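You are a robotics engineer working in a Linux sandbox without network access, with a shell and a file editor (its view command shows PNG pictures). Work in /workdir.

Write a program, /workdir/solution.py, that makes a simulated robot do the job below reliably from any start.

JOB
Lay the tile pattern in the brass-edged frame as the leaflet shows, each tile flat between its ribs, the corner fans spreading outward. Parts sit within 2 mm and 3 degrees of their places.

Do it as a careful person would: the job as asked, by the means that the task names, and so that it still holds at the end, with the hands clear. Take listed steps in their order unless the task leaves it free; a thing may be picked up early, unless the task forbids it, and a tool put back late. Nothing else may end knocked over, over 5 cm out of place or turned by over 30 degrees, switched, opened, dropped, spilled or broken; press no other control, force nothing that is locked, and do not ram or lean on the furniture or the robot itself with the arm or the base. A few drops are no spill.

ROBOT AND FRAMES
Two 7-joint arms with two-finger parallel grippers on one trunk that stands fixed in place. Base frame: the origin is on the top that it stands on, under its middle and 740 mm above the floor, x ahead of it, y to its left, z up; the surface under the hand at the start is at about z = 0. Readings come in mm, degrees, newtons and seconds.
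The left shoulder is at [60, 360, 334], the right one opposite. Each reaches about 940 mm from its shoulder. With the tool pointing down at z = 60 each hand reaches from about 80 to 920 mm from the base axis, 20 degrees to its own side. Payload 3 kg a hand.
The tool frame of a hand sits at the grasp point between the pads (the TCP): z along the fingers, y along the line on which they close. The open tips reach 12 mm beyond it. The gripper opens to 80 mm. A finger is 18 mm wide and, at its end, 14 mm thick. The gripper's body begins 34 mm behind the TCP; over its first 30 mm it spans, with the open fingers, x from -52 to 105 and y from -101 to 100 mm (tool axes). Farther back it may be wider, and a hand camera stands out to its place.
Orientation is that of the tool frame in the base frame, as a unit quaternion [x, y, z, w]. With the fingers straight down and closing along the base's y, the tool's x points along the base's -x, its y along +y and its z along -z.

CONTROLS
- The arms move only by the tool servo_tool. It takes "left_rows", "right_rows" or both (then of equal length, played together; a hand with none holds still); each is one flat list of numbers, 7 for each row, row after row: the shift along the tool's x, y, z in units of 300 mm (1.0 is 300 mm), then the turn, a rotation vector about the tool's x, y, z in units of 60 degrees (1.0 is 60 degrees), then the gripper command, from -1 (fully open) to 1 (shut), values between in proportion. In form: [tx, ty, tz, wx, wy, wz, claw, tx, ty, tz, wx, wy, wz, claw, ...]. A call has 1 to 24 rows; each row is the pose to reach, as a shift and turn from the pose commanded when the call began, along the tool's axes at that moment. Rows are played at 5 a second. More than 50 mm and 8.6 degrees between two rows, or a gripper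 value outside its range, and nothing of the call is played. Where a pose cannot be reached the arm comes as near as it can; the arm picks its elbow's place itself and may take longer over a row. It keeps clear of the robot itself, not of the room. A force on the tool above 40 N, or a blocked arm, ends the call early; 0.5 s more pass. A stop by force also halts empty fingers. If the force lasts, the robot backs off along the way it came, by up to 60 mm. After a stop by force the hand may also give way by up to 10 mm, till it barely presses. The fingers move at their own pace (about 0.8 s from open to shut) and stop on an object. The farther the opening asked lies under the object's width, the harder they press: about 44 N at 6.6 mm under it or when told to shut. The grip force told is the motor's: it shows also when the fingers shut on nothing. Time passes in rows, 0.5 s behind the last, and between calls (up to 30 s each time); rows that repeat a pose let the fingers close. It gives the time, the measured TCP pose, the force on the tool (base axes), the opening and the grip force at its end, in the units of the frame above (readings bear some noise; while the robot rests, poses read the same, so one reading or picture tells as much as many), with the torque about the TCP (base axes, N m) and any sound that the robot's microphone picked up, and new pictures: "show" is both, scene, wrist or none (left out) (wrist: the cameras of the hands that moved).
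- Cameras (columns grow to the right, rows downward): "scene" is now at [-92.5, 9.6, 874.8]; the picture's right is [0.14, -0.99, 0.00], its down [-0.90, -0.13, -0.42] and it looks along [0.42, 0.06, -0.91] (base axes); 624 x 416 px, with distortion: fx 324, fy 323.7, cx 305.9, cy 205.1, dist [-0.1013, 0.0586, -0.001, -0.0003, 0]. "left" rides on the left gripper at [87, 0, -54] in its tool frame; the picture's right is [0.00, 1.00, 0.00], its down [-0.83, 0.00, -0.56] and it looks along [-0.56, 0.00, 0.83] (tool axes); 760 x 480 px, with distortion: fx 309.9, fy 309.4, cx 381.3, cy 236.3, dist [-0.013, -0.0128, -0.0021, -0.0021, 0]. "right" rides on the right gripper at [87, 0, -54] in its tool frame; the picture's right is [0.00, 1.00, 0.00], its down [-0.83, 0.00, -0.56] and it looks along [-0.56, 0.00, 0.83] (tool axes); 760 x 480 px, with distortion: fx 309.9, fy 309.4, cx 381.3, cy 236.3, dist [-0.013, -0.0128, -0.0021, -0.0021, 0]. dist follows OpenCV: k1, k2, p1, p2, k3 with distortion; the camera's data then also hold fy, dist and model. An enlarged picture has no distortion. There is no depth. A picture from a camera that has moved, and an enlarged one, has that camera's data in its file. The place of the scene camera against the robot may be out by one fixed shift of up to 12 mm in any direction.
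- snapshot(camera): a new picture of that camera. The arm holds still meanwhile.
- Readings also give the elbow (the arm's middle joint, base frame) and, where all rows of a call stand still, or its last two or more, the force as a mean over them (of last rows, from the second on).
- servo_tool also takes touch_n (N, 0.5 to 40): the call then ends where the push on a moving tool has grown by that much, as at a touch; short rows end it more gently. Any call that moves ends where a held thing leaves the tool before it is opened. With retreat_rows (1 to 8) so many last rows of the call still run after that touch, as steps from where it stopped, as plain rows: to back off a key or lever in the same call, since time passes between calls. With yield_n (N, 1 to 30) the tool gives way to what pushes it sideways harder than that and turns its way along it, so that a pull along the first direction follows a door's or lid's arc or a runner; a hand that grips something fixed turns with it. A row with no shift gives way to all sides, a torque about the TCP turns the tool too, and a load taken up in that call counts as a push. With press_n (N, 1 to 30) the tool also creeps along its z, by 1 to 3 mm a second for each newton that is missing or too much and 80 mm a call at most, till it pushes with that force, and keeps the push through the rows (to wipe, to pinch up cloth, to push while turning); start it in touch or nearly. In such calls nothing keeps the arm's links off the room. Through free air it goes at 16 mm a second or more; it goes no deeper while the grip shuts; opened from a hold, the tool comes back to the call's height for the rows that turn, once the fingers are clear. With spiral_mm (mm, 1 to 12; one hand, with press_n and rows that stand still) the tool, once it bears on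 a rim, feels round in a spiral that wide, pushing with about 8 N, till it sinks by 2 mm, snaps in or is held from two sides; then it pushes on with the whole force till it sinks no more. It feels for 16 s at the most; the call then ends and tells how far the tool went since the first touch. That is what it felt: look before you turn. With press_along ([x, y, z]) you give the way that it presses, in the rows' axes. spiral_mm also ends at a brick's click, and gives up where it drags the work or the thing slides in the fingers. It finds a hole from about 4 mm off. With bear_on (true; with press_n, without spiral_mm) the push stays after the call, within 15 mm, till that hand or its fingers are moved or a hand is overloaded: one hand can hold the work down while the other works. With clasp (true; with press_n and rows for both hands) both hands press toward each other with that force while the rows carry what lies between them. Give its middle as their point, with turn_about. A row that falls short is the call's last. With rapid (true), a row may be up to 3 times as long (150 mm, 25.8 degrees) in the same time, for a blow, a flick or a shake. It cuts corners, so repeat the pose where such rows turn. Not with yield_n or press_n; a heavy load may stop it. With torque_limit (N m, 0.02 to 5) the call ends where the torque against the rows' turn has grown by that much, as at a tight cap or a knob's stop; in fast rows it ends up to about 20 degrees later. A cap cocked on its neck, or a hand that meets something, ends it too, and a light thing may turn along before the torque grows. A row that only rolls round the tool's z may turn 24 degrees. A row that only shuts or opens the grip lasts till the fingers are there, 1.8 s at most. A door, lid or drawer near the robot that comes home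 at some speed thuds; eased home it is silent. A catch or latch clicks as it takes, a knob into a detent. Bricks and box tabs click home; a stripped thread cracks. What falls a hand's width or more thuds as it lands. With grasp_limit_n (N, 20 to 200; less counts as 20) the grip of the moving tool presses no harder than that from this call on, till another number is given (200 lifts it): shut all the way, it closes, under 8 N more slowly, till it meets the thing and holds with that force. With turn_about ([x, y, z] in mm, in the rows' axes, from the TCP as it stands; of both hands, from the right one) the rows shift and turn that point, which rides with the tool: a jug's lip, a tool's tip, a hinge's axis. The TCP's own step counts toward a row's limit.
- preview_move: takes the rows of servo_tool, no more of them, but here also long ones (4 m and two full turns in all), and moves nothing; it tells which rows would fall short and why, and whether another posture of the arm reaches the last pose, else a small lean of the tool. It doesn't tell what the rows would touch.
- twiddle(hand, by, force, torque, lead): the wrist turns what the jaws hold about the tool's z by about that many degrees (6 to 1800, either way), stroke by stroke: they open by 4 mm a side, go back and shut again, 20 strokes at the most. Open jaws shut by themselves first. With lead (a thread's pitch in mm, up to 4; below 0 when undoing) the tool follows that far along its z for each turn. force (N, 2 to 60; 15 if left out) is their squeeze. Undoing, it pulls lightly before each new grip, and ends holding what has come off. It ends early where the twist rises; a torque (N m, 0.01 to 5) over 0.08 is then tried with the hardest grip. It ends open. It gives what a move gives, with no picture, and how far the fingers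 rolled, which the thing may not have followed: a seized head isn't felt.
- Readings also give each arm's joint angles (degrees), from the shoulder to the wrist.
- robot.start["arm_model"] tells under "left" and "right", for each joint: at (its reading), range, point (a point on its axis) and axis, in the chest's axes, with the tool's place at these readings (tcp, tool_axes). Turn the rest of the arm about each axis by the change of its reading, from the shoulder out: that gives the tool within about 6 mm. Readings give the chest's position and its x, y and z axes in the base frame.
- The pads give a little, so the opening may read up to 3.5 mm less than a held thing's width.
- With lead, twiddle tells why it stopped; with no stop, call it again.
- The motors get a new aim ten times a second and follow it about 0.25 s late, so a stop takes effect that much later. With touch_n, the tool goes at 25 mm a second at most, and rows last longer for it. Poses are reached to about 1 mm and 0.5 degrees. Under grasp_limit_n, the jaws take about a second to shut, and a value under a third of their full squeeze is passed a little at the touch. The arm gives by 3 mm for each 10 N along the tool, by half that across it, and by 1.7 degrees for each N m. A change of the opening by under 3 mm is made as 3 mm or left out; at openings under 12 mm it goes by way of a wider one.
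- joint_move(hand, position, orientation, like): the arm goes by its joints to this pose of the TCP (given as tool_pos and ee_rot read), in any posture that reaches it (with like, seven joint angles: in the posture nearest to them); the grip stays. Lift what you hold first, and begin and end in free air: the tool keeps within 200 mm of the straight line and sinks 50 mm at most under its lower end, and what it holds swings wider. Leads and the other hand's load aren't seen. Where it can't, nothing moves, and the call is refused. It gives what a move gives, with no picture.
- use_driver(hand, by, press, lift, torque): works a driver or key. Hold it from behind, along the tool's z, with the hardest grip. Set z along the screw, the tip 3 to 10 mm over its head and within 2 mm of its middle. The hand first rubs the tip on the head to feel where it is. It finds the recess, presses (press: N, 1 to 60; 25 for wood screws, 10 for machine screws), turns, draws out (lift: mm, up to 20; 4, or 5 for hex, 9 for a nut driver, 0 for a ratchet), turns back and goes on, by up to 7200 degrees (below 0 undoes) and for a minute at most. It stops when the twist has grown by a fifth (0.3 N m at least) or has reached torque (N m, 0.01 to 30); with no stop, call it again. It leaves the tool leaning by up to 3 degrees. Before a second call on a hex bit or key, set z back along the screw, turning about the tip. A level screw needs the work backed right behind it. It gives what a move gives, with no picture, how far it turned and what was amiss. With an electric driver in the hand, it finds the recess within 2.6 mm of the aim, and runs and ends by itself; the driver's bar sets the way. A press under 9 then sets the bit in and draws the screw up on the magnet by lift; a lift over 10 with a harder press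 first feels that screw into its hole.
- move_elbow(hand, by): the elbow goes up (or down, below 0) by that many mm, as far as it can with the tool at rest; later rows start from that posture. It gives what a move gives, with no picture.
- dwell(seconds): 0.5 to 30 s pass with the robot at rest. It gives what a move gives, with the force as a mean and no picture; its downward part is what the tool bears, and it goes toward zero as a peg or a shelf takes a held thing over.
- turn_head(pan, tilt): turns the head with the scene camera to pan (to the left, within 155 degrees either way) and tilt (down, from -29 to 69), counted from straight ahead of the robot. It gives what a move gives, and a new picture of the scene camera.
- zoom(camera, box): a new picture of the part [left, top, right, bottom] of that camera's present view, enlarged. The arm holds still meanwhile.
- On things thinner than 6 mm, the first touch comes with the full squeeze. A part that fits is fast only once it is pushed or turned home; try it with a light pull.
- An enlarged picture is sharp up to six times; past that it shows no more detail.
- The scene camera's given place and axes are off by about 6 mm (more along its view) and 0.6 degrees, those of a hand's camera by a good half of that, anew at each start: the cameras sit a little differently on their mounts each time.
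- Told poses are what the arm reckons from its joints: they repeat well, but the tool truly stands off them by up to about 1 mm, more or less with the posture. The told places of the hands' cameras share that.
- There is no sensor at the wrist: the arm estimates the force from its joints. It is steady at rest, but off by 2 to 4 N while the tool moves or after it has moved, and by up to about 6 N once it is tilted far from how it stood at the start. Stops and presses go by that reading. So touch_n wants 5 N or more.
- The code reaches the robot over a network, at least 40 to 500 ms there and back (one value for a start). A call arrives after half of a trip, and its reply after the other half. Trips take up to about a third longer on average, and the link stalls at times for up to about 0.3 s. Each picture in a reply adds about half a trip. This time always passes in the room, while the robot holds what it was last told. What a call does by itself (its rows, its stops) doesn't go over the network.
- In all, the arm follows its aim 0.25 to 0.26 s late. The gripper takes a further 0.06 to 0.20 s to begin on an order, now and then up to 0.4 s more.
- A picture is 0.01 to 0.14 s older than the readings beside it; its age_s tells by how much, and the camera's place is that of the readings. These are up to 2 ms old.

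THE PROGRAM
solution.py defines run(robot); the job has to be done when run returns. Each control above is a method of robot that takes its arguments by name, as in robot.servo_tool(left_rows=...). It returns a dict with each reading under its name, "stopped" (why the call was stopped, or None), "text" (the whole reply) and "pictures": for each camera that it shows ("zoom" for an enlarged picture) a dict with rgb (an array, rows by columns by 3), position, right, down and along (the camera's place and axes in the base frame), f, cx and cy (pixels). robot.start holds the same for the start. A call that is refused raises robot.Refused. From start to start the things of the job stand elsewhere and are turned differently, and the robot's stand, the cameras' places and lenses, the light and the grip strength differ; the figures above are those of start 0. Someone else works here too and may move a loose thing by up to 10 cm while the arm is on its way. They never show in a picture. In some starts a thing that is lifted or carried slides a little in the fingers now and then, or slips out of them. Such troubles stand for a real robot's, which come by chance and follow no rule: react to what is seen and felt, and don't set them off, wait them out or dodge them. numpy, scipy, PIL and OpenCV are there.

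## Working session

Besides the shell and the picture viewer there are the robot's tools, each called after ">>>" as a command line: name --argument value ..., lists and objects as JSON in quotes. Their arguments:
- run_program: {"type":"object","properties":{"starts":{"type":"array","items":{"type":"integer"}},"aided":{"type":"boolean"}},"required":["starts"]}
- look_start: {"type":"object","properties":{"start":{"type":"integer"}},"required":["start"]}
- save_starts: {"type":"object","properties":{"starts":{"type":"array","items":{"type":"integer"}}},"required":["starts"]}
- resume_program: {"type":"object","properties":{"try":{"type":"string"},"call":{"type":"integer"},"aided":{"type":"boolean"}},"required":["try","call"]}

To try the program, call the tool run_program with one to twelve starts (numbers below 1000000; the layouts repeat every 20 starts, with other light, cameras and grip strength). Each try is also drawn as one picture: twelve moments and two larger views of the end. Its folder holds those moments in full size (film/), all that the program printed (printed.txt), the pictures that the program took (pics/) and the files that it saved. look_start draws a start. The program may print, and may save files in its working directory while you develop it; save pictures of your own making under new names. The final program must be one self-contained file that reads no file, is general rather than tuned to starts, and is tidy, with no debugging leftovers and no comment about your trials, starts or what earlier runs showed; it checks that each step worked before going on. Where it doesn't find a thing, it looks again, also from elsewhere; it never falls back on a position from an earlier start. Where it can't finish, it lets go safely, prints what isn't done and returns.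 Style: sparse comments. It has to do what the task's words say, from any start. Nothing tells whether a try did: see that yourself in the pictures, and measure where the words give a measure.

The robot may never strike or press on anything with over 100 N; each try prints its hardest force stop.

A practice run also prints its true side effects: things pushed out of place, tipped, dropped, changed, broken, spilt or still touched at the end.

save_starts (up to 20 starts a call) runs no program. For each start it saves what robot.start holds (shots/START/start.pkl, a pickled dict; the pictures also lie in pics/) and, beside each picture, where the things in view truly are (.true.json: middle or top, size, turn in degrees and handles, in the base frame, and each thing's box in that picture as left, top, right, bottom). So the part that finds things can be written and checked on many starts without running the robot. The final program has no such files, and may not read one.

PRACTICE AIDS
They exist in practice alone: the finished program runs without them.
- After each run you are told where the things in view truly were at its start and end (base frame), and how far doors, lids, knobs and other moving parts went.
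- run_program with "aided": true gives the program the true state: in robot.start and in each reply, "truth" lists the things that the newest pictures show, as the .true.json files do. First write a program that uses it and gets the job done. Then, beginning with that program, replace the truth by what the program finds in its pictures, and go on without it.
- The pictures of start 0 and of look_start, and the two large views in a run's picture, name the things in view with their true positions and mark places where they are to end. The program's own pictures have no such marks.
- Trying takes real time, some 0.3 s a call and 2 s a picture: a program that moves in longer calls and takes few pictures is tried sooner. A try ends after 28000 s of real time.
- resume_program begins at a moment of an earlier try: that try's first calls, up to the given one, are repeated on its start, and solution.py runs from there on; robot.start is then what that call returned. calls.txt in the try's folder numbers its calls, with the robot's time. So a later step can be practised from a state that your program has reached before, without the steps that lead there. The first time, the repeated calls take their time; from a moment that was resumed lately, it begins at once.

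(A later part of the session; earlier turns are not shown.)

```bash
cd /workdir; ls dev; cat dev/build.sh; cat dev/hook.py; cat dev/p1_geom.py
```

```text
a.png
b.png
build.sh
c.pkl
cal.pkl
cal3.pkl
cam.py
ed.py
hook.py
layouts.py
lg.sh
m0.png
m12.png
m18.png
m6.png
mini.py
mont.py
off.py
p1_geom.py
p2_vision.py
p3_arm.py
p4_job.py
t1.py
t10.py
t11.py
t12.py
t13.py
t14.py
t15.py
t16.py
t17.py
t18.py
t19.py
t2.py
t20.py
t21.py
t22.py
t23.py
t3.py
t4.py
t5.py
t6.py
t7.py
t8.py
t9.py
world.py
#!/bin/bash
cd /workdir; cat dev/p1_geom.py dev/p2_vision.py dev/p3_arm.py dev/p4_job.py dev/hook.py > solution.py; python3 -m py_compile solution.py && rm -rf __pycache__


# ---- development hook ----
import pickle as _pk, time as _tm, traceback as _tb
np.set_printoptions(precision=2, suppress=True, linewidth=200)
_LOG = open('log.txt', 'w'); _REC = []; _N = [0]; _T0 = _tm.process_time()
def note(*a):
    print(_N[0], *[round(float(x), 2) if isinstance(x, (float, np.floating)) else x for x in a], file=_LOG, flush=True)
class _Proxy:
    def __init__(s, r): s._r = r; s.start = r.start; s.Refused = r.Refused
    def __getattr__(s, name):
        f = getattr(s._r, name)
        def call(**kw):
            r = f(**kw); _N[0] += 1
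            for p in r.get('pictures', {}).values(): p['_n'] = _N[0]
            if name == 'preview_move':
                for k in r:
                    if 'fall short' in k: note('  preview', str(r[k])[:230])
            if r.get('stopped') and 'as much as was asked' not in r['stopped']: note('  STOP', r['stopped'][:200])
            for k in r:
                if 'sound' in k or 'heard' in k: note('  SOUND', r[k])
            _REC.append(('call', _N[0], name, {k: v for k, v in kw.items() if 'rows' not in k}, {k: v for k, v in r.items() if k != 'pictures'}))
            return r
        return call
_vi = View.__init__
def _vinit(s, picture, mount, hulls=()):
    _vi(s, picture, mount, hulls); s._src = ({k: v for k, v in picture.items() if k != 'rgb'}, mount, hulls)
View.__init__ = _vinit
_ft = fit_tile
def fit_tile(view, tile, spread):
    r = _ft(view, tile, spread)
    import sys
    _REC.append(('fit', _N[0], sys._getframe(1).f_code.co_name, view._src, tuple(tile), spread, tuple(r[0]), r[1])); return r
_cal = calibrate
def calibrate(views, *a):
    r = _cal(views, *a); _REC.append(('cal', _N[0], [v._src for v in views], a, r)); return r
_run = run
def run(robot):
    try: _run(_Proxy(robot))
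    except Exception: note(_tb.format_exc()); print(_tb.format_exc()[-400:])
    note('END cpu', _tm.process_time() - _T0); _pk.dump(_REC, open('rec.pkl', 'wb'))
"""Lay the tile pattern in the brass-edged frame. Lengths are in mm, angles in degrees.

A pose is (x, y, z, yaw, pitch, roll) or its 4 x 4 matrix. A hand's axes have z up and y along
the closing line; a tile's origin is the middle of its underside, with x along its length.
"""
from collections import namedtuple
from itertools import islice, product

import cv2
import numpy as np
from numpy.linalg import inv, norm
from scipy.ndimage import gaussian_filter1d
from scipy.optimize import least_squares
from scipy.spatial.transform import Rotation

Pocket = namedtuple('Pocket', 'kind x y yaw')
Tile = namedtuple('Tile', 'kind pose')
Box = namedtuple('Box', 'pose half')
Grasp = namedtuple('Grasp', 'cost arm tile pose opening')

# In the leaflet's order. A corner tile's fan spreads toward its own +x, +y.
POCKETS = [
    Pocket('flower', 0, 0, 0),
    Pocket('green', 44, -22, 90), Pocket('green', -44, 22, 90),
    Pocket('cream', 22, 44, 0), Pocket('cream', -22, -44, 0),
    Pocket('border', 82, 0, 90), Pocket('border', -82, 0, 90),
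    Pocket('border', 0, 82, 0), Pocket('border', 0, -82, 0),
    Pocket('corner', 82, 82, 0), Pocket('corner', -82, 82, 90),
    Pocket('corner', -82, -82, 180), Pocket('corner', 82, -82, 270),
]
SIZE = {'flower': (40, 40), 'green': (84, 40), 'cream': (84, 40),
        'border': (128, 28), 'corner': (28, 28)}
SYMMETRY = {'flower': 90, 'green': 180, 'cream': 180, 'border': 180, 'corner': 360}
THICK = 12.0
ROUNDING = 0.8
FAN_CENTRE, FAN_RADII = -13.0, (9.0, 14.8, 22.7)
BED = 12.0
FRAME_HALF = 118.0
BRASS_EDGES = np.array([(97.3, 12.0), (98.3, 18.0), (100.4, 18.0), (100.4, 10.5)])
CARD_WIDTH, CARD_LENGTH, CARD_LEAN, CARD_FOOT = 420.0, 302.0, 28.7, 193.0
CARD_EDGE = np.array([0.7, 0, 5.2])
TIP = 12.3
BITE = 9.0
HOVER = 62.0
RUBBING = [(1, 0), (1, 1), (-1, 1), (-1, -1), (1, -1), (1, 0), (0, 0)]
TOOL_AXES = np.diag([-1.0, 1.0, -1.0])


class Retry(Exception):
    """A step failed, but the job can go on."""


class Stuck(Exception):
    """The job cannot be finished."""


# Geometry

def matrix(q):
    q = np.asarray(q, float)
    turn = Rotation.from_euler('ZYX', q[..., 3:].reshape(-1, 3), degrees=True).as_matrix()
    pose = np.zeros(q.shape[:-1] + (4, 4))
    pose[..., :3, :3] = turn.reshape(q.shape[:-1] + (3, 3))
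    pose[..., :3, 3] = q[..., :3]
    pose[..., 3, 3] = 1
    return pose


def six(x=0.0, y=0.0, z=0.0, yaw=0.0, pitch=0.0, roll=0.0):
    return np.array([x, y, z, yaw, pitch, roll], float)


def at(*args, **kwargs):
    return matrix(six(*args, **kwargs))


def wrap(angle):
    return (angle + 180) % 360 - 180


def values(pose, near_yaw=0.0):
    q = np.r_[pose[:3, 3], Rotation.from_matrix(pose[:3, :3]).as_euler('ZYX', degrees=True)]
    q[3] = near_yaw + wrap(q[3] - near_yaw)
    return q


def placed(pose, points):
    return np.asarray(points, float) @ pose[:3, :3].T + pose[:3, 3]


def unit(v):
    return v / np.maximum(norm(v, axis=-1, keepdims=True), 1e-9)


def ramp(v, zero, one):
    return np.clip((v - zero) / (one - zero), 0, 1)


def block(xs, ys, zs):
    return np.array(list(product(xs, ys, zs)), float)


def between(stops, step, turn):
    """Poses along the straight pieces through the stops, without the first stop."""
    path = []
    for a, b in zip(stops, stops[1:]):
        count = max(1, int(np.ceil(max(norm((b - a)[:3]) / step, norm((b - a)[3:]) / turn))))
        path += list(np.linspace(a, b, count + 1)[1:])


def tile_points(tile):
    length, width = SIZE[tile.kind]
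    return placed(tile.pose, block((-length / 2, length / 2), (-width / 2, width / 2), (0, THICK)))


def is_flat(tile):
    """Whether a tile lies on the bare table."""
    return abs(tile_points(tile)[::2, 2]).max() < 3


def flattened(tile):
    x, y, _, yaw = values(tile.pose)[:4]
    return Tile(tile.kind, at(x, y, 0, yaw))


def centred(tile):
    """A tile given in a hand's axes, put square and midway between the pads."""
    turn = 90 * round(values(tile.pose)[3] / 90)
    x, _, z, _, pitch, _ = values(tile.pose @ at(yaw=-turn))
    return Tile(tile.kind, at(x, 0, z, 0, pitch) @ at(yaw=turn))


def tile_box(tile):
    return Box(tile.pose @ at(z=THICK / 2), np.r_[SIZE[tile.kind], THICK] / 2)


def finger_hulls(gap, tip=TIP):
    hulls = []
    for side in (-1, 1):
        inner = side * gap / 2
        hulls.append(np.vstack([block((-9, 9), (inner, inner + side * 14), (-tip,)),
                                block((-9, 9), (inner, inner + side * 15.5), (10,))]))
        hulls.append(np.vstack([block((-10, 10), (inner + side * 3, inner + side * 17), (8,)),
                                block((-12, 12), (inner + side * 8, inner + side * 33), (36,))]))
    return hulls


HAND_HULLS = [
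    np.vstack([block((-24, 24), (-95, 95), (34,)), block((-24, 24), (-101, 101), (45, 112))]),
    block((24, 52), (-17, 17), (41, 80)),
    block((-112, -24), (-30, 30), (41, 84)),
    np.array([(55 * np.cos(a), 55 * np.sin(a), z)
              for a in np.arange(12) * np.pi / 6 for z in (108, 290)]),
    block((0, 66), (-66, 66), (110, 146)),
]


def clearance(poses, hulls, boxes):
    """For each pose the least distance, by separating axes, from its hulls to the boxes."""
    local = inv(poses.reshape(-1, 4, 4))[:, None] @ np.array([b.pose for b in boxes])
    axes = local[..., :3, :3].swapaxes(-1, -2)
    own = np.broadcast_to(np.eye(3), axes.shape)
    crossed = np.cross(own[..., None, :], axes[..., None, :, :]).reshape(axes.shape[:2] + (9, 3))
    ways = unit(np.concatenate([own, axes, crossed], 2) + (0, 0, 1e-6))
    middle = (ways * local[..., None, :3, 3]).sum(-1)
    extent = (abs(ways @ local[..., :3, :3]) * np.array([b.half for b in boxes])[:, None]).sum(-1)
    least = np.inf
    for hull in hulls:
        spans = ways @ hull.T - middle[..., None]
        least = np.minimum(least, (np.maximum(spans.min(-1), -spans.max(-1)) - extent).max(-1).min(-1))
    return least
```

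```bash
cd /workdir; cat dev/p2_vision.py
```

```text
# Vision

def cover(mask, pixels):
    cv2.fillConvexPoly(mask, cv2.convexHull(np.round(pixels).astype(np.int32)), 1)


class View:
    """A picture with its camera; what the given hulls cover reads as NaN."""

    def __init__(self, picture, mount, hulls=()):
        self.told = np.eye(4)
        axes = np.array([picture['right'], picture['down'], picture['along']]).T
        self.told[:3, :3] = Rotation.from_matrix(axes).as_matrix()
        self.told[:3, 3] = picture['position']
        self.focal = np.array([picture['f'], picture.get('fy', picture['f'])])
        self.centre = np.array([picture['cx'], picture['cy']])
        self.dist = picture.get('dist', [0] * 5)
        self.pose = self.told @ mount
        self.rgb = cv2.GaussianBlur(np.asarray(picture['rgb'], np.float32), (0, 0), 0.6)
        self.covered = np.zeros(self.rgb.shape[:2], np.uint8)
        for hull in hulls:
            cover(self.covered, self.project(hull))
        self.rgb[self.covered > 0] = np.nan

    def project(self, points):
        local = placed(inv(self.pose), points)
        flat = np.clip(local[..., :2] / np.maximum(local[..., 2:], 1e-3), -1.7, 1.7)
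        x, y = flat[..., 0], flat[..., 1]
        k1, k2, p1, p2, k3 = self.dist
        r2 = x * x + y * y
        gain = 1 + r2 * (k1 + r2 * (k2 + r2 * k3))
        bent = np.stack([x * gain + 2 * p1 * x * y + p2 * (r2 + 2 * x * x),
                         y * gain + 2 * p2 * x * y + p1 * (r2 + 2 * y * y)], -1)
        return np.where(abs(flat) < 1.7, bent * self.focal + self.centre, np.sign(flat) * 2e4)

    def colours(self, pixels):
        return cv2.remap(self.rgb, pixels.astype(np.float32), None, cv2.INTER_LINEAR,
                         borderMode=cv2.BORDER_CONSTANT, borderValue=(np.nan,) * 3)

    def across(self, points, tangents, offsets):
        """Colour profiles across edges, with the edges' pixels and normals."""
        pixels = self.project(points)
        along = unit(self.project(points + tangents) - pixels)
        normals = along[:, ::-1] * (1, -1)
        line = pixels[:, None] + normals[:, None] * offsets[:, None]
        profiles = np.mean([self.colours(line + k * along[:, None]) for k in (-2, -1, 0, 1, 2)], 0)
        return profiles, pixels, normals


def ground(xs, ys, z):
    return np.stack(np.broadcast_arrays(xs[:, None], ys[None, :], float(z)), -1)


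def shades(rgb, reference=None):
    """How much each sample is of each glaze, judged against the wood of the table."""
    logs = np.log(rgb + 6)
    tones = np.stack([logs[..., 0] - logs[..., 1], logs[..., 2] - logs[..., 1], logs[..., 1]], -1)
    if reference is None:
        wood = (abs(tones[..., 0] - 0.33) < 0.15) & (abs(tones[..., 1] + 0.6) < 0.2)
        reference = np.median(tones[wood], 0) if wood.sum() > 50 else np.array([0.33, -0.58, 4.3])
    red, pale, light = np.moveaxis(np.nan_to_num(tones - reference), -1, 0)
    hue = red + 0.45 * np.maximum(pale, 0)
    neutral = ramp(pale, 0.1, 0.22) * ramp(abs(hue), 0.3, 0.15)
    ochre = ramp(-pale, 0.2, 0.4) * ramp(light, -0.9, -0.6)
    border = ramp(hue, 0.17, 0.4)
    return {'green': ramp(-hue, 0.12, 0.3), 'border': border,
            'cream': neutral * ramp(light, -0.25, 0.05), 'ochre': ochre,
            'flower': np.maximum(ochre, 0.6 * border), 'corner': np.maximum(neutral, ochre),
            'white': neutral * ramp(light, 0.05, 0.25), 'black': neutral * ramp(light, -0.6, -0.95),
            'bed': ramp(pale, 0.12, 0.25), 'reference': reference}


def rectangles(evidence, size, step, yaws, least, rim=8.0):
    """Peaks (score, row, column, yaw) where a rectangle is filled and its rim is not."""
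    reach = int((norm(size) / 2 + 2 * rim) / step)
    x, y = np.mgrid[-reach:reach + 1, -reach:reach + 1] * step
    scores = []
    for a in np.radians(yaws):
        out = np.maximum(abs(x * np.cos(a) + y * np.sin(a)) - size[0] / 2,
                         abs(y * np.cos(a) - x * np.sin(a)) - size[1] / 2)
        inside, outside = ramp(out, 0, -step), ramp(abs(out - rim), rim / 2 + step, rim / 2)
        kernel = inside / inside.sum() - outside / outside.sum()
        scores.append(cv2.filter2D(evidence.astype(np.float32), -1, kernel,
                                   borderType=cv2.BORDER_CONSTANT))
    best, turn = np.max(scores, 0), np.argmax(scores, 0)
    window = np.ones((int(size[1] / step) | 1,) * 2, np.uint8)
    peaks = np.argwhere((best == cv2.dilate(best, window)) & (best > least))
    return sorted(((best[i, j], i, j, yaws[turn[i, j]]) for i, j in peaks), reverse=True)[:12]


def tile_edges(kind, eye):
    """Edges (points, tangent, sharp) that a tile shows to an eye given in its own axes."""
    middle = np.array([0, 0, 7.0])
    half = np.r_[SIZE[kind], 10] / 2 - ROUNDING
    basis, spread = np.eye(3), np.linspace(-0.92, 0.92, 14)[:, None]
    edges = []
    for i, sj, sk in product(range(3), (-1, 1), (-1, 1)):
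        j, k = (i + 1) % 3, (i + 2) % 3
        facing = int(sj * (eye - middle)[j] > half[j]) + int(sk * (eye - middle)[k] > half[k])
        if not facing:
            continue
        outward = sj * basis[j] + sk * basis[k]
        points = middle + outward * half + basis[i] * half * (spread[1::3] if i == 2 else spread)
        grazing = unit(np.cross(basis[i], eye - points[0]))
        bulge = unit(outward) if facing == 2 else grazing * np.sign(grazing @ outward)
        edges.append((points + ROUNDING * bulge, basis[i], facing == 1))
        if outward[2] < 0:
            edges.append((points * (1, 1, 0) + 0.55 * outward * (1, 1, 0), basis[i], False))
    for radius in FAN_RADII if kind == 'corner' else ():
        a = np.radians(45 + 36 * spread)
        arc = np.hstack([np.cos(a), np.sin(a), 0 * a])
        edges.append((radius * arc + (FAN_CENTRE, FAN_CENTRE, THICK), np.cross(basis[2], arc), True))
    return edges


def edge_responses(view, pose, edges, moves):
    """For each edge point: colour steps across it, their slope in each move, and if it is seen."""
    points = np.vstack([p for p, _, _ in edges])
    tangents = np.vstack([np.broadcast_to(t, p.shape) for p, t, _ in edges]) @ pose[:3, :3].T
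    _, pixels, normals = view.across(placed(pose, points), tangents, np.zeros(1))
    slopes = np.array([((view.project(placed(pose @ matrix(move / 100), points)) - pixels) * normals).sum(1)
                       for move in moves]).T * 100
    step = np.clip(3 * np.percentile(norm(slopes, axis=1), 90) / 45, 0.33, 3.3)
    profiles = view.across(placed(pose, points), tangents, np.arange(-50, 51) * step)[0]
    blur = max(1.0 / step, 1.6)
    profiles /= np.nan_to_num(profiles, nan=60).mean(1, keepdims=True) + 12
    jump = 2.5 * blur * norm(gaussian_filter1d(profiles, blur, axis=1, order=1, truncate=3), axis=2)
    return np.nan_to_num(jump / (jump + 0.3), nan=0.15), slopes / step, ~np.isnan(jump[:, 50])


def fit_edges(views, pose, edges_of, spread):
    """Pose near the given one that puts a thing's edges on colour steps, and each edge's support."""
    rng = np.random.default_rng(0)
    for share, soft in ((1, 0.4), (0.35, 0.3), (0.12, 0.0), (0.05, 0.0)):
        moves = np.diag(spread)[spread > 0] * share
        shown = [edges_of(placed(inv(pose), view.pose[:3, 3])) for view in views]
        parts = [edge_responses(view, pose, edges, moves) for view, edges in zip(views, shown)]
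        response, slopes, seen = (np.concatenate(part) for part in zip(*parts))
        edges = sum(shown, [])
        weights = np.concatenate([[1 if sharp else soft] * len(p) for p, _, sharp in edges]) * seen
        mean, scatter, index = np.zeros(len(moves)), np.eye(len(moves)), np.arange(len(seen))
        for count in (3000, 1500, 800, 500, 400, 300, 300, 300):
            tries = rng.multivariate_normal(mean, scatter, count, method='cholesky')
            place = np.clip(tries @ slopes.T + 50, 0, 99.99)
            low = place.astype(int)
            found = response[index, low] * (low + 1 - place) + response[index, low + 1] * (place - low)
            score = found @ weights / max(weights.sum(), 1) - 0.003 * (tries ** 2).sum(1) * share
            elite = tries[np.argsort(-score)[:40]]
            mean = elite[:10].mean(0)
            scatter = 1.3 * (elite - mean).T @ (elite - mean) / 40 + 1e-8 * np.eye(len(moves))
        pose = pose @ matrix(mean @ moves)
    there = np.rint(slopes @ mean + 50).astype(int)[:, None] + np.arange(-3, 4)
    there = response[index[:, None], np.clip(there, 0, 100)].max(1)
    parts = np.split(np.where(seen, there, np.nan), np.cumsum([len(p) for p, _, _ in edges])[:-1])
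    support = [np.nanmean(part) for part, (_, _, sharp) in zip(parts, edges)
               if sharp and np.isfinite(part).sum() > 5]
    return pose, np.array(support)


def fit_tile(views, tile, spread):
    """The tile moved onto its edges in the views, and how well its outline is borne out."""
    pose, support = fit_edges(views, tile.pose, lambda eye: tile_edges(tile.kind, eye), spread)
    quality = np.sort(support)[:2 * len(views)].mean() if len(support) > 1 else 0.0
    return Tile(tile.kind, pose), quality


def top_face(view, tile):
    length, width = SIZE[tile.kind]
    points = ground(np.arange(2.5 - length / 2, length / 2 - 2), np.arange(2.5 - width / 2, width / 2 - 2), THICK)
    return points, view.colours(view.project(placed(tile.pose, points)))


def onto_fan(view, tile, turns=(0, 90, 180, 270)):
    """A corner tile turned so that its fan matches the view best, and how well that is."""
    options = []
    for turn in turns:
        turned = Tile(tile.kind, tile.pose @ at(yaw=turn))
        points, rgb = top_face(view, turned)
        radius = norm(points[..., :2] - FAN_CENTRE, axis=-1)
        fan = 0.6 * (radius < FAN_RADII[0]) + ((radius > FAN_RADII[1]) & (radius < FAN_RADII[2]))
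        seen = ~np.isnan(rgb[..., 0])
        match = np.corrcoef(fan[seen], rgb[..., 0][seen])[0, 1] if seen.mean() > 0.6 else 0
        options.append((turned, np.nan_to_num(match)))
    return max(options, key=lambda option: option[1])


def likeness(view, tile, reference):
    """How well the view shows this tile's top face where it is thought to be."""
    if tile.kind == 'corner':
        return onto_fan(view, tile, (0,))[1]
    face = shades(top_face(view, tile)[1], reference)
    if tile.kind == 'flower':
        return min(1, 1.5 * face['ochre'].mean(), 5 * face['border'].mean())
    return face[tile.kind].mean()


def find_tiles(view, points, hidden, kinds):
    """Tiles (score, tile) of these kinds that lie whole within a grid of points on the table."""
    rgb = view.colours(view.project(points))
    rgb[hidden] = np.nan
    shade = shades(rgb)
    step = points[1, 0, 0] - points[0, 0, 0]
    found = []
    for kind in kinds:
        length, width = SIZE[kind]
        yaws = np.arange(0, 90 if length == width else 180, 6 if length > 100 else 9)
        for score, i, j, yaw in rectangles(shade[kind], (length, width), step, yaws, 0.5):
            tile = Tile(kind, at(*points[i, j, :2], 0, yaw))
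            if kind == 'corner':
                tile = onto_fan(view, tile, range(0, 360, 15))[0]
            tile, quality = fit_tile([view], tile, six(2.5, 2.5, 0, 120 / length + 2))
            if kind == 'corner':
                tile = onto_fan(view, tile)[0]
            match = likeness(view, tile, shade['reference'])
            note('cand', kind, values(tile.pose)[[0, 1, 3]], score, quality, match)
            if quality > 0.35 and match > 0.5:
                found.append((score + quality + match, tile))
    return found


def glaze_map(view, kind, known):
    """Per pixel from -1 to 1, how much it looks like such a tile; known hulls do not count."""
    shade = shades(view.rgb)
    glaze = {'cream': shade['white'], 'flower': np.maximum(shade['ochre'], shade['border']),
             'corner': shade['black'] + 0.6 * np.maximum(shade['white'], shade['ochre'])}.get(kind, shade[kind])
    taken = np.zeros_like(view.covered)
    unseen = np.pad(view.covered[1:-1], ((1, 1), (0, 0)), constant_values=1)
    for hull in known:
        cover(taken, view.project(hull))
    return np.where(unseen, -0.05, np.minimum(2 * glaze - 1, np.where(taken, -0.05, 1)))


def within_outline(row_sums, corners):
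    """Sums of a map over the outlines of boxes, by Green's theorem on each face."""
    start = corners[:, [[0, 1, 3, 2], [4, 6, 7, 5], [0, 4, 5, 1], [2, 3, 7, 6], [0, 2, 6, 4], [1, 5, 7, 3]]]
    side = np.roll(start, -1, 2) - start
    along = start[..., None, :] + side[..., None, :] * (np.arange(8)[:, None] + 0.5) / 8
    sums = cv2.remap(row_sums, along.reshape(len(corners), -1, 2).astype(np.float32), None,
                     cv2.INTER_LINEAR, borderMode=cv2.BORDER_REPLICATE).reshape(along.shape[:-1])
    facing = np.sign((along[..., 0].mean(-1) * side[..., 1]).sum(-1))
    return (facing * (sums.mean(-1) * side[..., 1]).sum(-1)).sum(-1) / 2


def find_fallen(views, kind, near, known):
    """The tile that lies near a point at any height and tilt, or None."""
    rng = np.random.default_rng(0)
    length, width = SIZE[kind]
    corners = tile_points(Tile(kind, np.eye(4)))
    maps = [np.cumsum(glaze_map(view, kind, known), 1, np.float32) for view in views]
    expected = [length * width * (view.focal[0] / norm(view.pose[:3, 3] - (*near[:2], 24))) ** 2
                for view in views]

    def scores(poses):
        world = corners @ poses[:, :3, :3].swapaxes(1, 2) + poses[:, None, :3, 3]
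        unlikely = (abs(world[..., 2].min(1) - 14) > 17) | (poses[:, 2, 2] < 0.65)
        areas = [within_outline(sums, view.project(world)) for view, sums in zip(views, maps)]
        return np.where(unlikely, -1, np.mean(np.array(areas).T / expected, 1))

    poses = matrix(six(*near[:2], 14) + rng.uniform(-1, 1, (15000, 6)) * six(120, 120, 14, 90, 5, 5))
    for shrink in 0.82 ** np.arange(16):
        best = poses[np.argsort(-scores(poses))[:int(20 + 120 * shrink)]]
        jitter = rng.normal(size=(1200, 6)) * six(6, 5, 5, 700 / length, 500 / length, 10) * shrink
        poses = np.vstack([best, best[rng.integers(len(best), size=1200)] @ matrix(jitter)])
    tile = rough = Tile(kind, best[0])
    if kind == 'corner':
        tile = max((onto_fan(view, rough, range(0, 360, 15)) for view in views), key=lambda f: f[1])[0]
    for spread in (six(2, 2, 2, 3, 4, 5), six(1, 1, 1, 1, 2, 2)):
        tile, quality = fit_tile(views, tile, spread)
    filled = scores(tile.pose[None])[0]
    note('fallen', kind, values(rough.pose), values(tile.pose), filled, quality)
    return tile if filled > 0.15 and quality > 0.2 else None


def mosaic(views, points):
    """The mean colour of each point in the views that show it."""
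    rgb = np.array([view.colours(view.project(points)) for view in views])
    count = np.isfinite(rgb).sum(0)
    return np.nansum(rgb, 0) / np.where(count > 0, count, np.nan)


def find_frame(views):
    """Rough pose of the frame from its grey bed, or None."""
    points = ground(np.arange(120, 700, 3.0), np.arange(-450, 450, 3.0), BED)
    shade = shades(mosaic(views, points))
    for _, i, j, yaw in rectangles(shade['bed'], (194, 194), 3.0, np.arange(-20, 21, 2), 0.6, 12):
        return six(*points[i, j, :2], 0, yaw)
    return None


def brass_points(view, frame, window):
    """Points (side, edge, place along it, pixel, normal) on the brass strip's two outlines."""
    rows, along, offsets = [], np.linspace(-90, 90, 46), np.arange(-30, 30.1, 0.25)
    for side in range(4):
        pose = matrix(frame) @ at(yaw=90 * side)
        eye = placed(inv(pose), view.pose[:3, 3])[0]
        for edge, sign in ((0 if eye < 94 else 1, 1), (2 if eye < 100 else 3, -1)):
            out, up = BRASS_EDGES[edge]
            points = placed(pose, np.c_[0 * along + out, along, 0 * along + up])
            rgb, pixels, normals = view.across(points, pose[:3, 1], offsets)
            scale = ((view.project(points + pose[:3, 0]) - pixels) * normals).sum(1)[:, None]
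            brass = (rgb[..., 1] - rgb[..., 2]) / (rgb[..., 1] + rgb[..., 2] + 10)
            rise = np.nan_to_num(gaussian_filter1d(brass, 2, axis=1, order=1)) * 4 * sign * np.sign(scale)
            best = np.where(abs(offsets) < np.clip(window * abs(scale), 1.5, 29), rise, -1).argmax(1)
            for n, k in enumerate(best):
                before, peak, after = rise[n, k - 1:k + 2]
                if peak > max(0.035, before, after):
                    shift = offsets[k] + 0.125 * (before - after) / (before - 2 * peak + after)
                    rows.append([side, edge, along[n], *(pixels[n] + shift * normals[n]), *normals[n]])
    return np.array(rows).reshape(-1, 7)


def calibrate(views, mount, frame, mount_spread, frame_spread, windows):
    """Fit a camera's mount and the frame's pose to the brass edges in the views."""
    spread = np.r_[mount_spread, frame_spread]
    guess, free = np.r_[mount, frame], np.flatnonzero(spread)

    def state(x):
        full = guess.copy()
        full[free] += x * spread[free]
        for view in views:
            view.pose = view.told @ matrix(full[:6])
        return full[:6], full[6:]

    def misfits(x):
        pose, parts = matrix(state(x)[1]), [x]
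        for view, rows in zip(views, seen):
            angle, (out, up) = rows[:, 0] * np.pi / 2, BRASS_EDGES[rows[:, 1].astype(int)].T
            points = np.c_[out * np.cos(angle) - rows[:, 2] * np.sin(angle),
                           out * np.sin(angle) + rows[:, 2] * np.cos(angle), up]
            parts.append(((view.project(placed(pose, points)) - rows[:, 3:5]) * rows[:, 5:]).sum(1))
        return np.concatenate(parts)

    x = np.zeros(len(free))
    for window in windows:
        frame = state(x)[1]
        seen = [brass_points(view, frame, window) for view in views]
        fit = least_squares(misfits, x, loss='soft_l1', f_scale=0.5)
        x = fit.x
    good = (abs(fit.fun[len(x):]) < 1.5).sum() / len(views)
    note('calib', len(views), *state(x), good, np.median(abs(fit.fun)))
    return (*state(x), good > 120)


def leaflet_edges(eye):
    lean = np.radians(CARD_LEAN)
    up, share = np.array([np.sin(lean), 0, np.cos(lean)]), np.linspace(0.03, 0.97, 30)[:, None]
    edges = [(CARD_EDGE + (share - 0.5) * (0, CARD_WIDTH, 0), np.array([0, 1.0, 0]), True)]
    return edges + [(CARD_EDGE + (0, y, 0) + up * 90 * share[::2], up, True)
                    for y in (-CARD_WIDTH / 2, CARD_WIDTH / 2)]


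def find_leaflet(view, frame):
    """Pose of the middle of the leaflet's lower edge, or None."""
    points = ground(frame[0] + np.arange(110, 330, 2.0), frame[1] + np.arange(-400, 400, 2.0), CARD_EDGE[2])
    white = shades(view.colours(view.project(points)))['bed'].astype(np.float32)
    span = int(CARD_WIDTH / 2)
    strip = cv2.blur(white, (span, 5), borderType=cv2.BORDER_CONSTANT)
    score = strip[6:] - strip[:-6]
    i, j = np.unravel_index(score.argmax(), score.shape)
    pose, support = fit_edges([view], at(*points[i + 3, j, :2]), leaflet_edges, six(3, 8, 0, 2))
    note('leaflet', values(pose), score[i, j], support)
    return pose if len(support) == 3 and np.sort(support)[1] > 0.3 else None


def behind_leaflet(leaflet, eye, points):
    """Which points on the table the leaflet hides from the eye, or stands on."""
    card = inv(leaflet @ at(pitch=CARD_LEAN))
    start, ends = placed(card, eye), placed(card, points)
    share = start[0] / np.where(abs(start[0] - ends[..., 0]) < 1e-6, 1e-6, start[0] - ends[..., 0])
    hits = start + share[..., None] * (ends - start)
    foot = placed(inv(leaflet), points)
    return ((share > 0) & (share < 1) & (abs(hits[..., 1]) < CARD_WIDTH / 2 + 3) & (hits[..., 2] < CARD_LENGTH + 5)
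            | (abs(foot[..., 0] - CARD_FOOT / 2) < CARD_FOOT / 2) & (abs(foot[..., 1]) < CARD_WIDTH / 2))
```

```bash
cd /workdir; cat dev/p3_arm.py
```

```text
# Arms

def zoom_box(view, points):
    """A box of the picture's shape around the points, within the picture."""
    size = np.array(view.rgb.shape[1::-1], float)
    pixels = np.clip(view.project(points), 0, size)
    low, high = pixels.min(0), pixels.max(0)
    half = size / 2 * np.clip(((high - low) / size).max(), 0.2, 1)
    middle = np.clip((low + high) / 2, half, size - half)
    return [int(round(v)) for v in np.r_[middle - half, middle + half]]


def tip_depth(pitch):
    """How far the lowest corner of a fingertip lies under the grasp point."""
    return TIP * np.cos(np.radians(pitch)) + 9 * abs(np.sin(np.radians(pitch)))


def backed_off(q, distance):
    return q + np.r_[distance * matrix(q)[:3, 2], 0, 0, 0]


class Arm:
    def __init__(self, robot, name):
        self.robot, self.name, self.side = robot, name, 1 if name == 'left' else -1
        model = robot.start['arm_model'][name]
        self.shoulder = np.add(model['point'][1], robot.start['chest position'])
        self.roll_range = model['range'][6]
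        self.parking = six(200, 700 * self.side, 300, 70 * self.side)
        self.read(robot.start)
        self.aim, self.opening = self.pose.copy(), 80.0
        self.lens = View(robot.start['pictures'][name], np.eye(4))
        self.camera = inv(matrix(self.pose)) @ self.lens.told
        self.mount, self.frame = six(), None
        self.held, self.parked_joints, self.trail = None, None, []

    def read(self, reply):
        pose = at(*reply[self.name + '_tool_pos'])
        pose[:3, :3] = Rotation.from_quat(reply[self.name + '_ee_rot']).as_matrix() @ TOOL_AXES
        self.joints = list(reply[self.name + '_joint angles'])
        self.pose = values(pose, self.bearing(pose[:3, 3]) + self.side * self.joints[6])
        self.gap = reply[self.name + '_finger_gap']

    def bearing(self, points):
        away = points - self.shoulder
        return np.degrees(np.arctan2(away[..., 1], away[..., 0]))

    def slack(self, path):
        """Rough margin of the elbow (mm) and of the wrist's roll (degrees) along a path."""
        path = np.atleast_2d(path)
        up = matrix(path)[:, :3, 2]
        flange = path[:, :3] + 210 * up - self.shoulder
        wrist = flange - 88 * unit(flange - up * (flange * up).sum(1, keepdims=True))
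        span = norm(wrist, axis=1)
        roll = self.side * (path[:, 3] - self.bearing(flange + self.shoulder))
        return np.min([span - 216, 708 - span, roll - self.roll_range[0] - 4, self.roll_range[1] - 4 - roll])

    def rows(self, path):
        steps = inv(matrix(self.aim)) @ matrix(path)
        turns = Rotation.from_matrix(steps[:, :3, :3]).as_rotvec(degrees=True)
        for k in range(1, len(turns)):
            if norm(turns[k] - turns[k - 1]) > 180:
                turns[k] -= 360 * unit(turns[k])
        claw = np.full((len(path), 1), 1 - self.opening / 40)
        rows = np.hstack([steps[:, :3, 3] @ TOOL_AXES / 300, turns @ TOOL_AXES / 60, claw])
        return {self.name + '_rows': rows.ravel().tolist()}

    def reaches(self, stops):
        """Whether the robot expects to get through these poses from where the hand is."""
        for step in (80, 130, 200, 400, 1000):
            path = between([self.aim, *stops], step, 20 + step / 10)
            if len(path) <= 24:
                break
        reply = self.robot.preview_move(**self.rows(path[:24]))
        return not any('fall short' in key for key in reply)

    def play(self, path, **options):
        """Run the poses as rows; returns why the move ended early, if it did."""
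        for first in range(0, len(path), 20):
            part = path[first:first + 20]
            rows = self.rows(np.vstack([between([self.aim, part[0]], 45, 7.5), part[1:], part[-1]]))
            reply = self.robot.servo_tool(**rows, show='none', **options)
            self.read(reply)
            lag = part[-1] - self.pose
            if reply['stopped'] or abs(lag).max() > 6:
                self.aim = self.pose.copy()
                return reply['stopped'] or 'the arm fell short'
            self.aim = self.pose + np.clip(lag, -0.6, 0.6)
        return None

    def go(self, *stops, **options):
        stopped = self.play(between([self.aim, *stops], 25 if self.held else 42, 7), **options)
        if stopped:
            raise Retry(f'the {self.name} arm stopped: {stopped}')

    def settle(self, goal, within):
        """Go warily to a pose and trim away what the joints' friction leaves."""
        self.go(goal, touch_n=15)
        for _ in range(4):
            error = goal - self.pose
            if (abs(error) < within).all():
                break
            self.go(self.aim + 0.7 * error)

    def untwist(self):
        """While parked, bring the elbow back to the posture that it first had there."""
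        if self.parked_joints is None:
            self.parked_joints = self.joints
        elif abs(self.joints[0] - self.parked_joints[0]) > 8:
            turn = Rotation.from_matrix(matrix(self.parking)[:3, :3] @ TOOL_AXES).as_quat()
            try:
                self.read(self.robot.joint_move(hand=self.name, position=self.parking[:3].tolist(),
                                                orientation=turn.tolist(), like=self.parked_joints))
                self.aim = self.pose.copy()
            except self.robot.Refused:
                pass
            note('untwist', self.name, np.round(self.joints), self.pose)

    def feel(self, goal, expected_z, force=6.0):
        """Move toward the goal until something is touched; returns the height of the touch."""
        for _ in range(3):
            start = self.aim
            share = np.clip((start[2] - expected_z - 3) / (start[2] - goal[2]), 0, 1)
            near = start + share * (goal - start)
            path = np.vstack([between([start, near], 3.5, 5), between([near, goal], 0.8, 5)])
            before = self.pose[2]
            stopped = self.play(path, touch_n=force)
            if not stopped:
                return None
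            if self.pose[2] < expected_z + 1 or before - self.pose[2] < 0.7:
                break
        return self.pose[2]

    def rub(self, stops, force):
        """Slide the fingertips through the stops while they press down."""
        down = -matrix(self.aim)[2, :3] @ TOOL_AXES
        self.play(between([self.aim, *stops], 2.5, 2), press_n=force, press_along=down.tolist())

    def rise(self, height):
        if self.pose[2] < height:
            self.go(backed_off(self.aim, height - self.pose[2]))

    def grip(self, opening):
        self.opening = opening
        self.play(np.tile(self.aim, (3, 1)))

    def look(self, points=None):
        """A view from the hand's camera, enlarged around the points if any are given."""
        hand, mount = matrix(self.pose), matrix(self.mount)
        if points is None:
            picture = self.robot.snapshot(camera=self.name)['pictures'][self.name]
        else:
            self.lens.pose = hand @ self.camera @ mount
            picture = self.robot.zoom(camera=self.name, box=zoom_box(self.lens, points))['pictures']['zoom']
        spare = 0.3 if self.frame is not None else 5
        hulls = [placed(hand, hull + spare * np.sign(hull - hull.mean(0)))
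                 for hull in finger_hulls(self.gap, 9.3)]
        return View(picture, mount, hulls)
```

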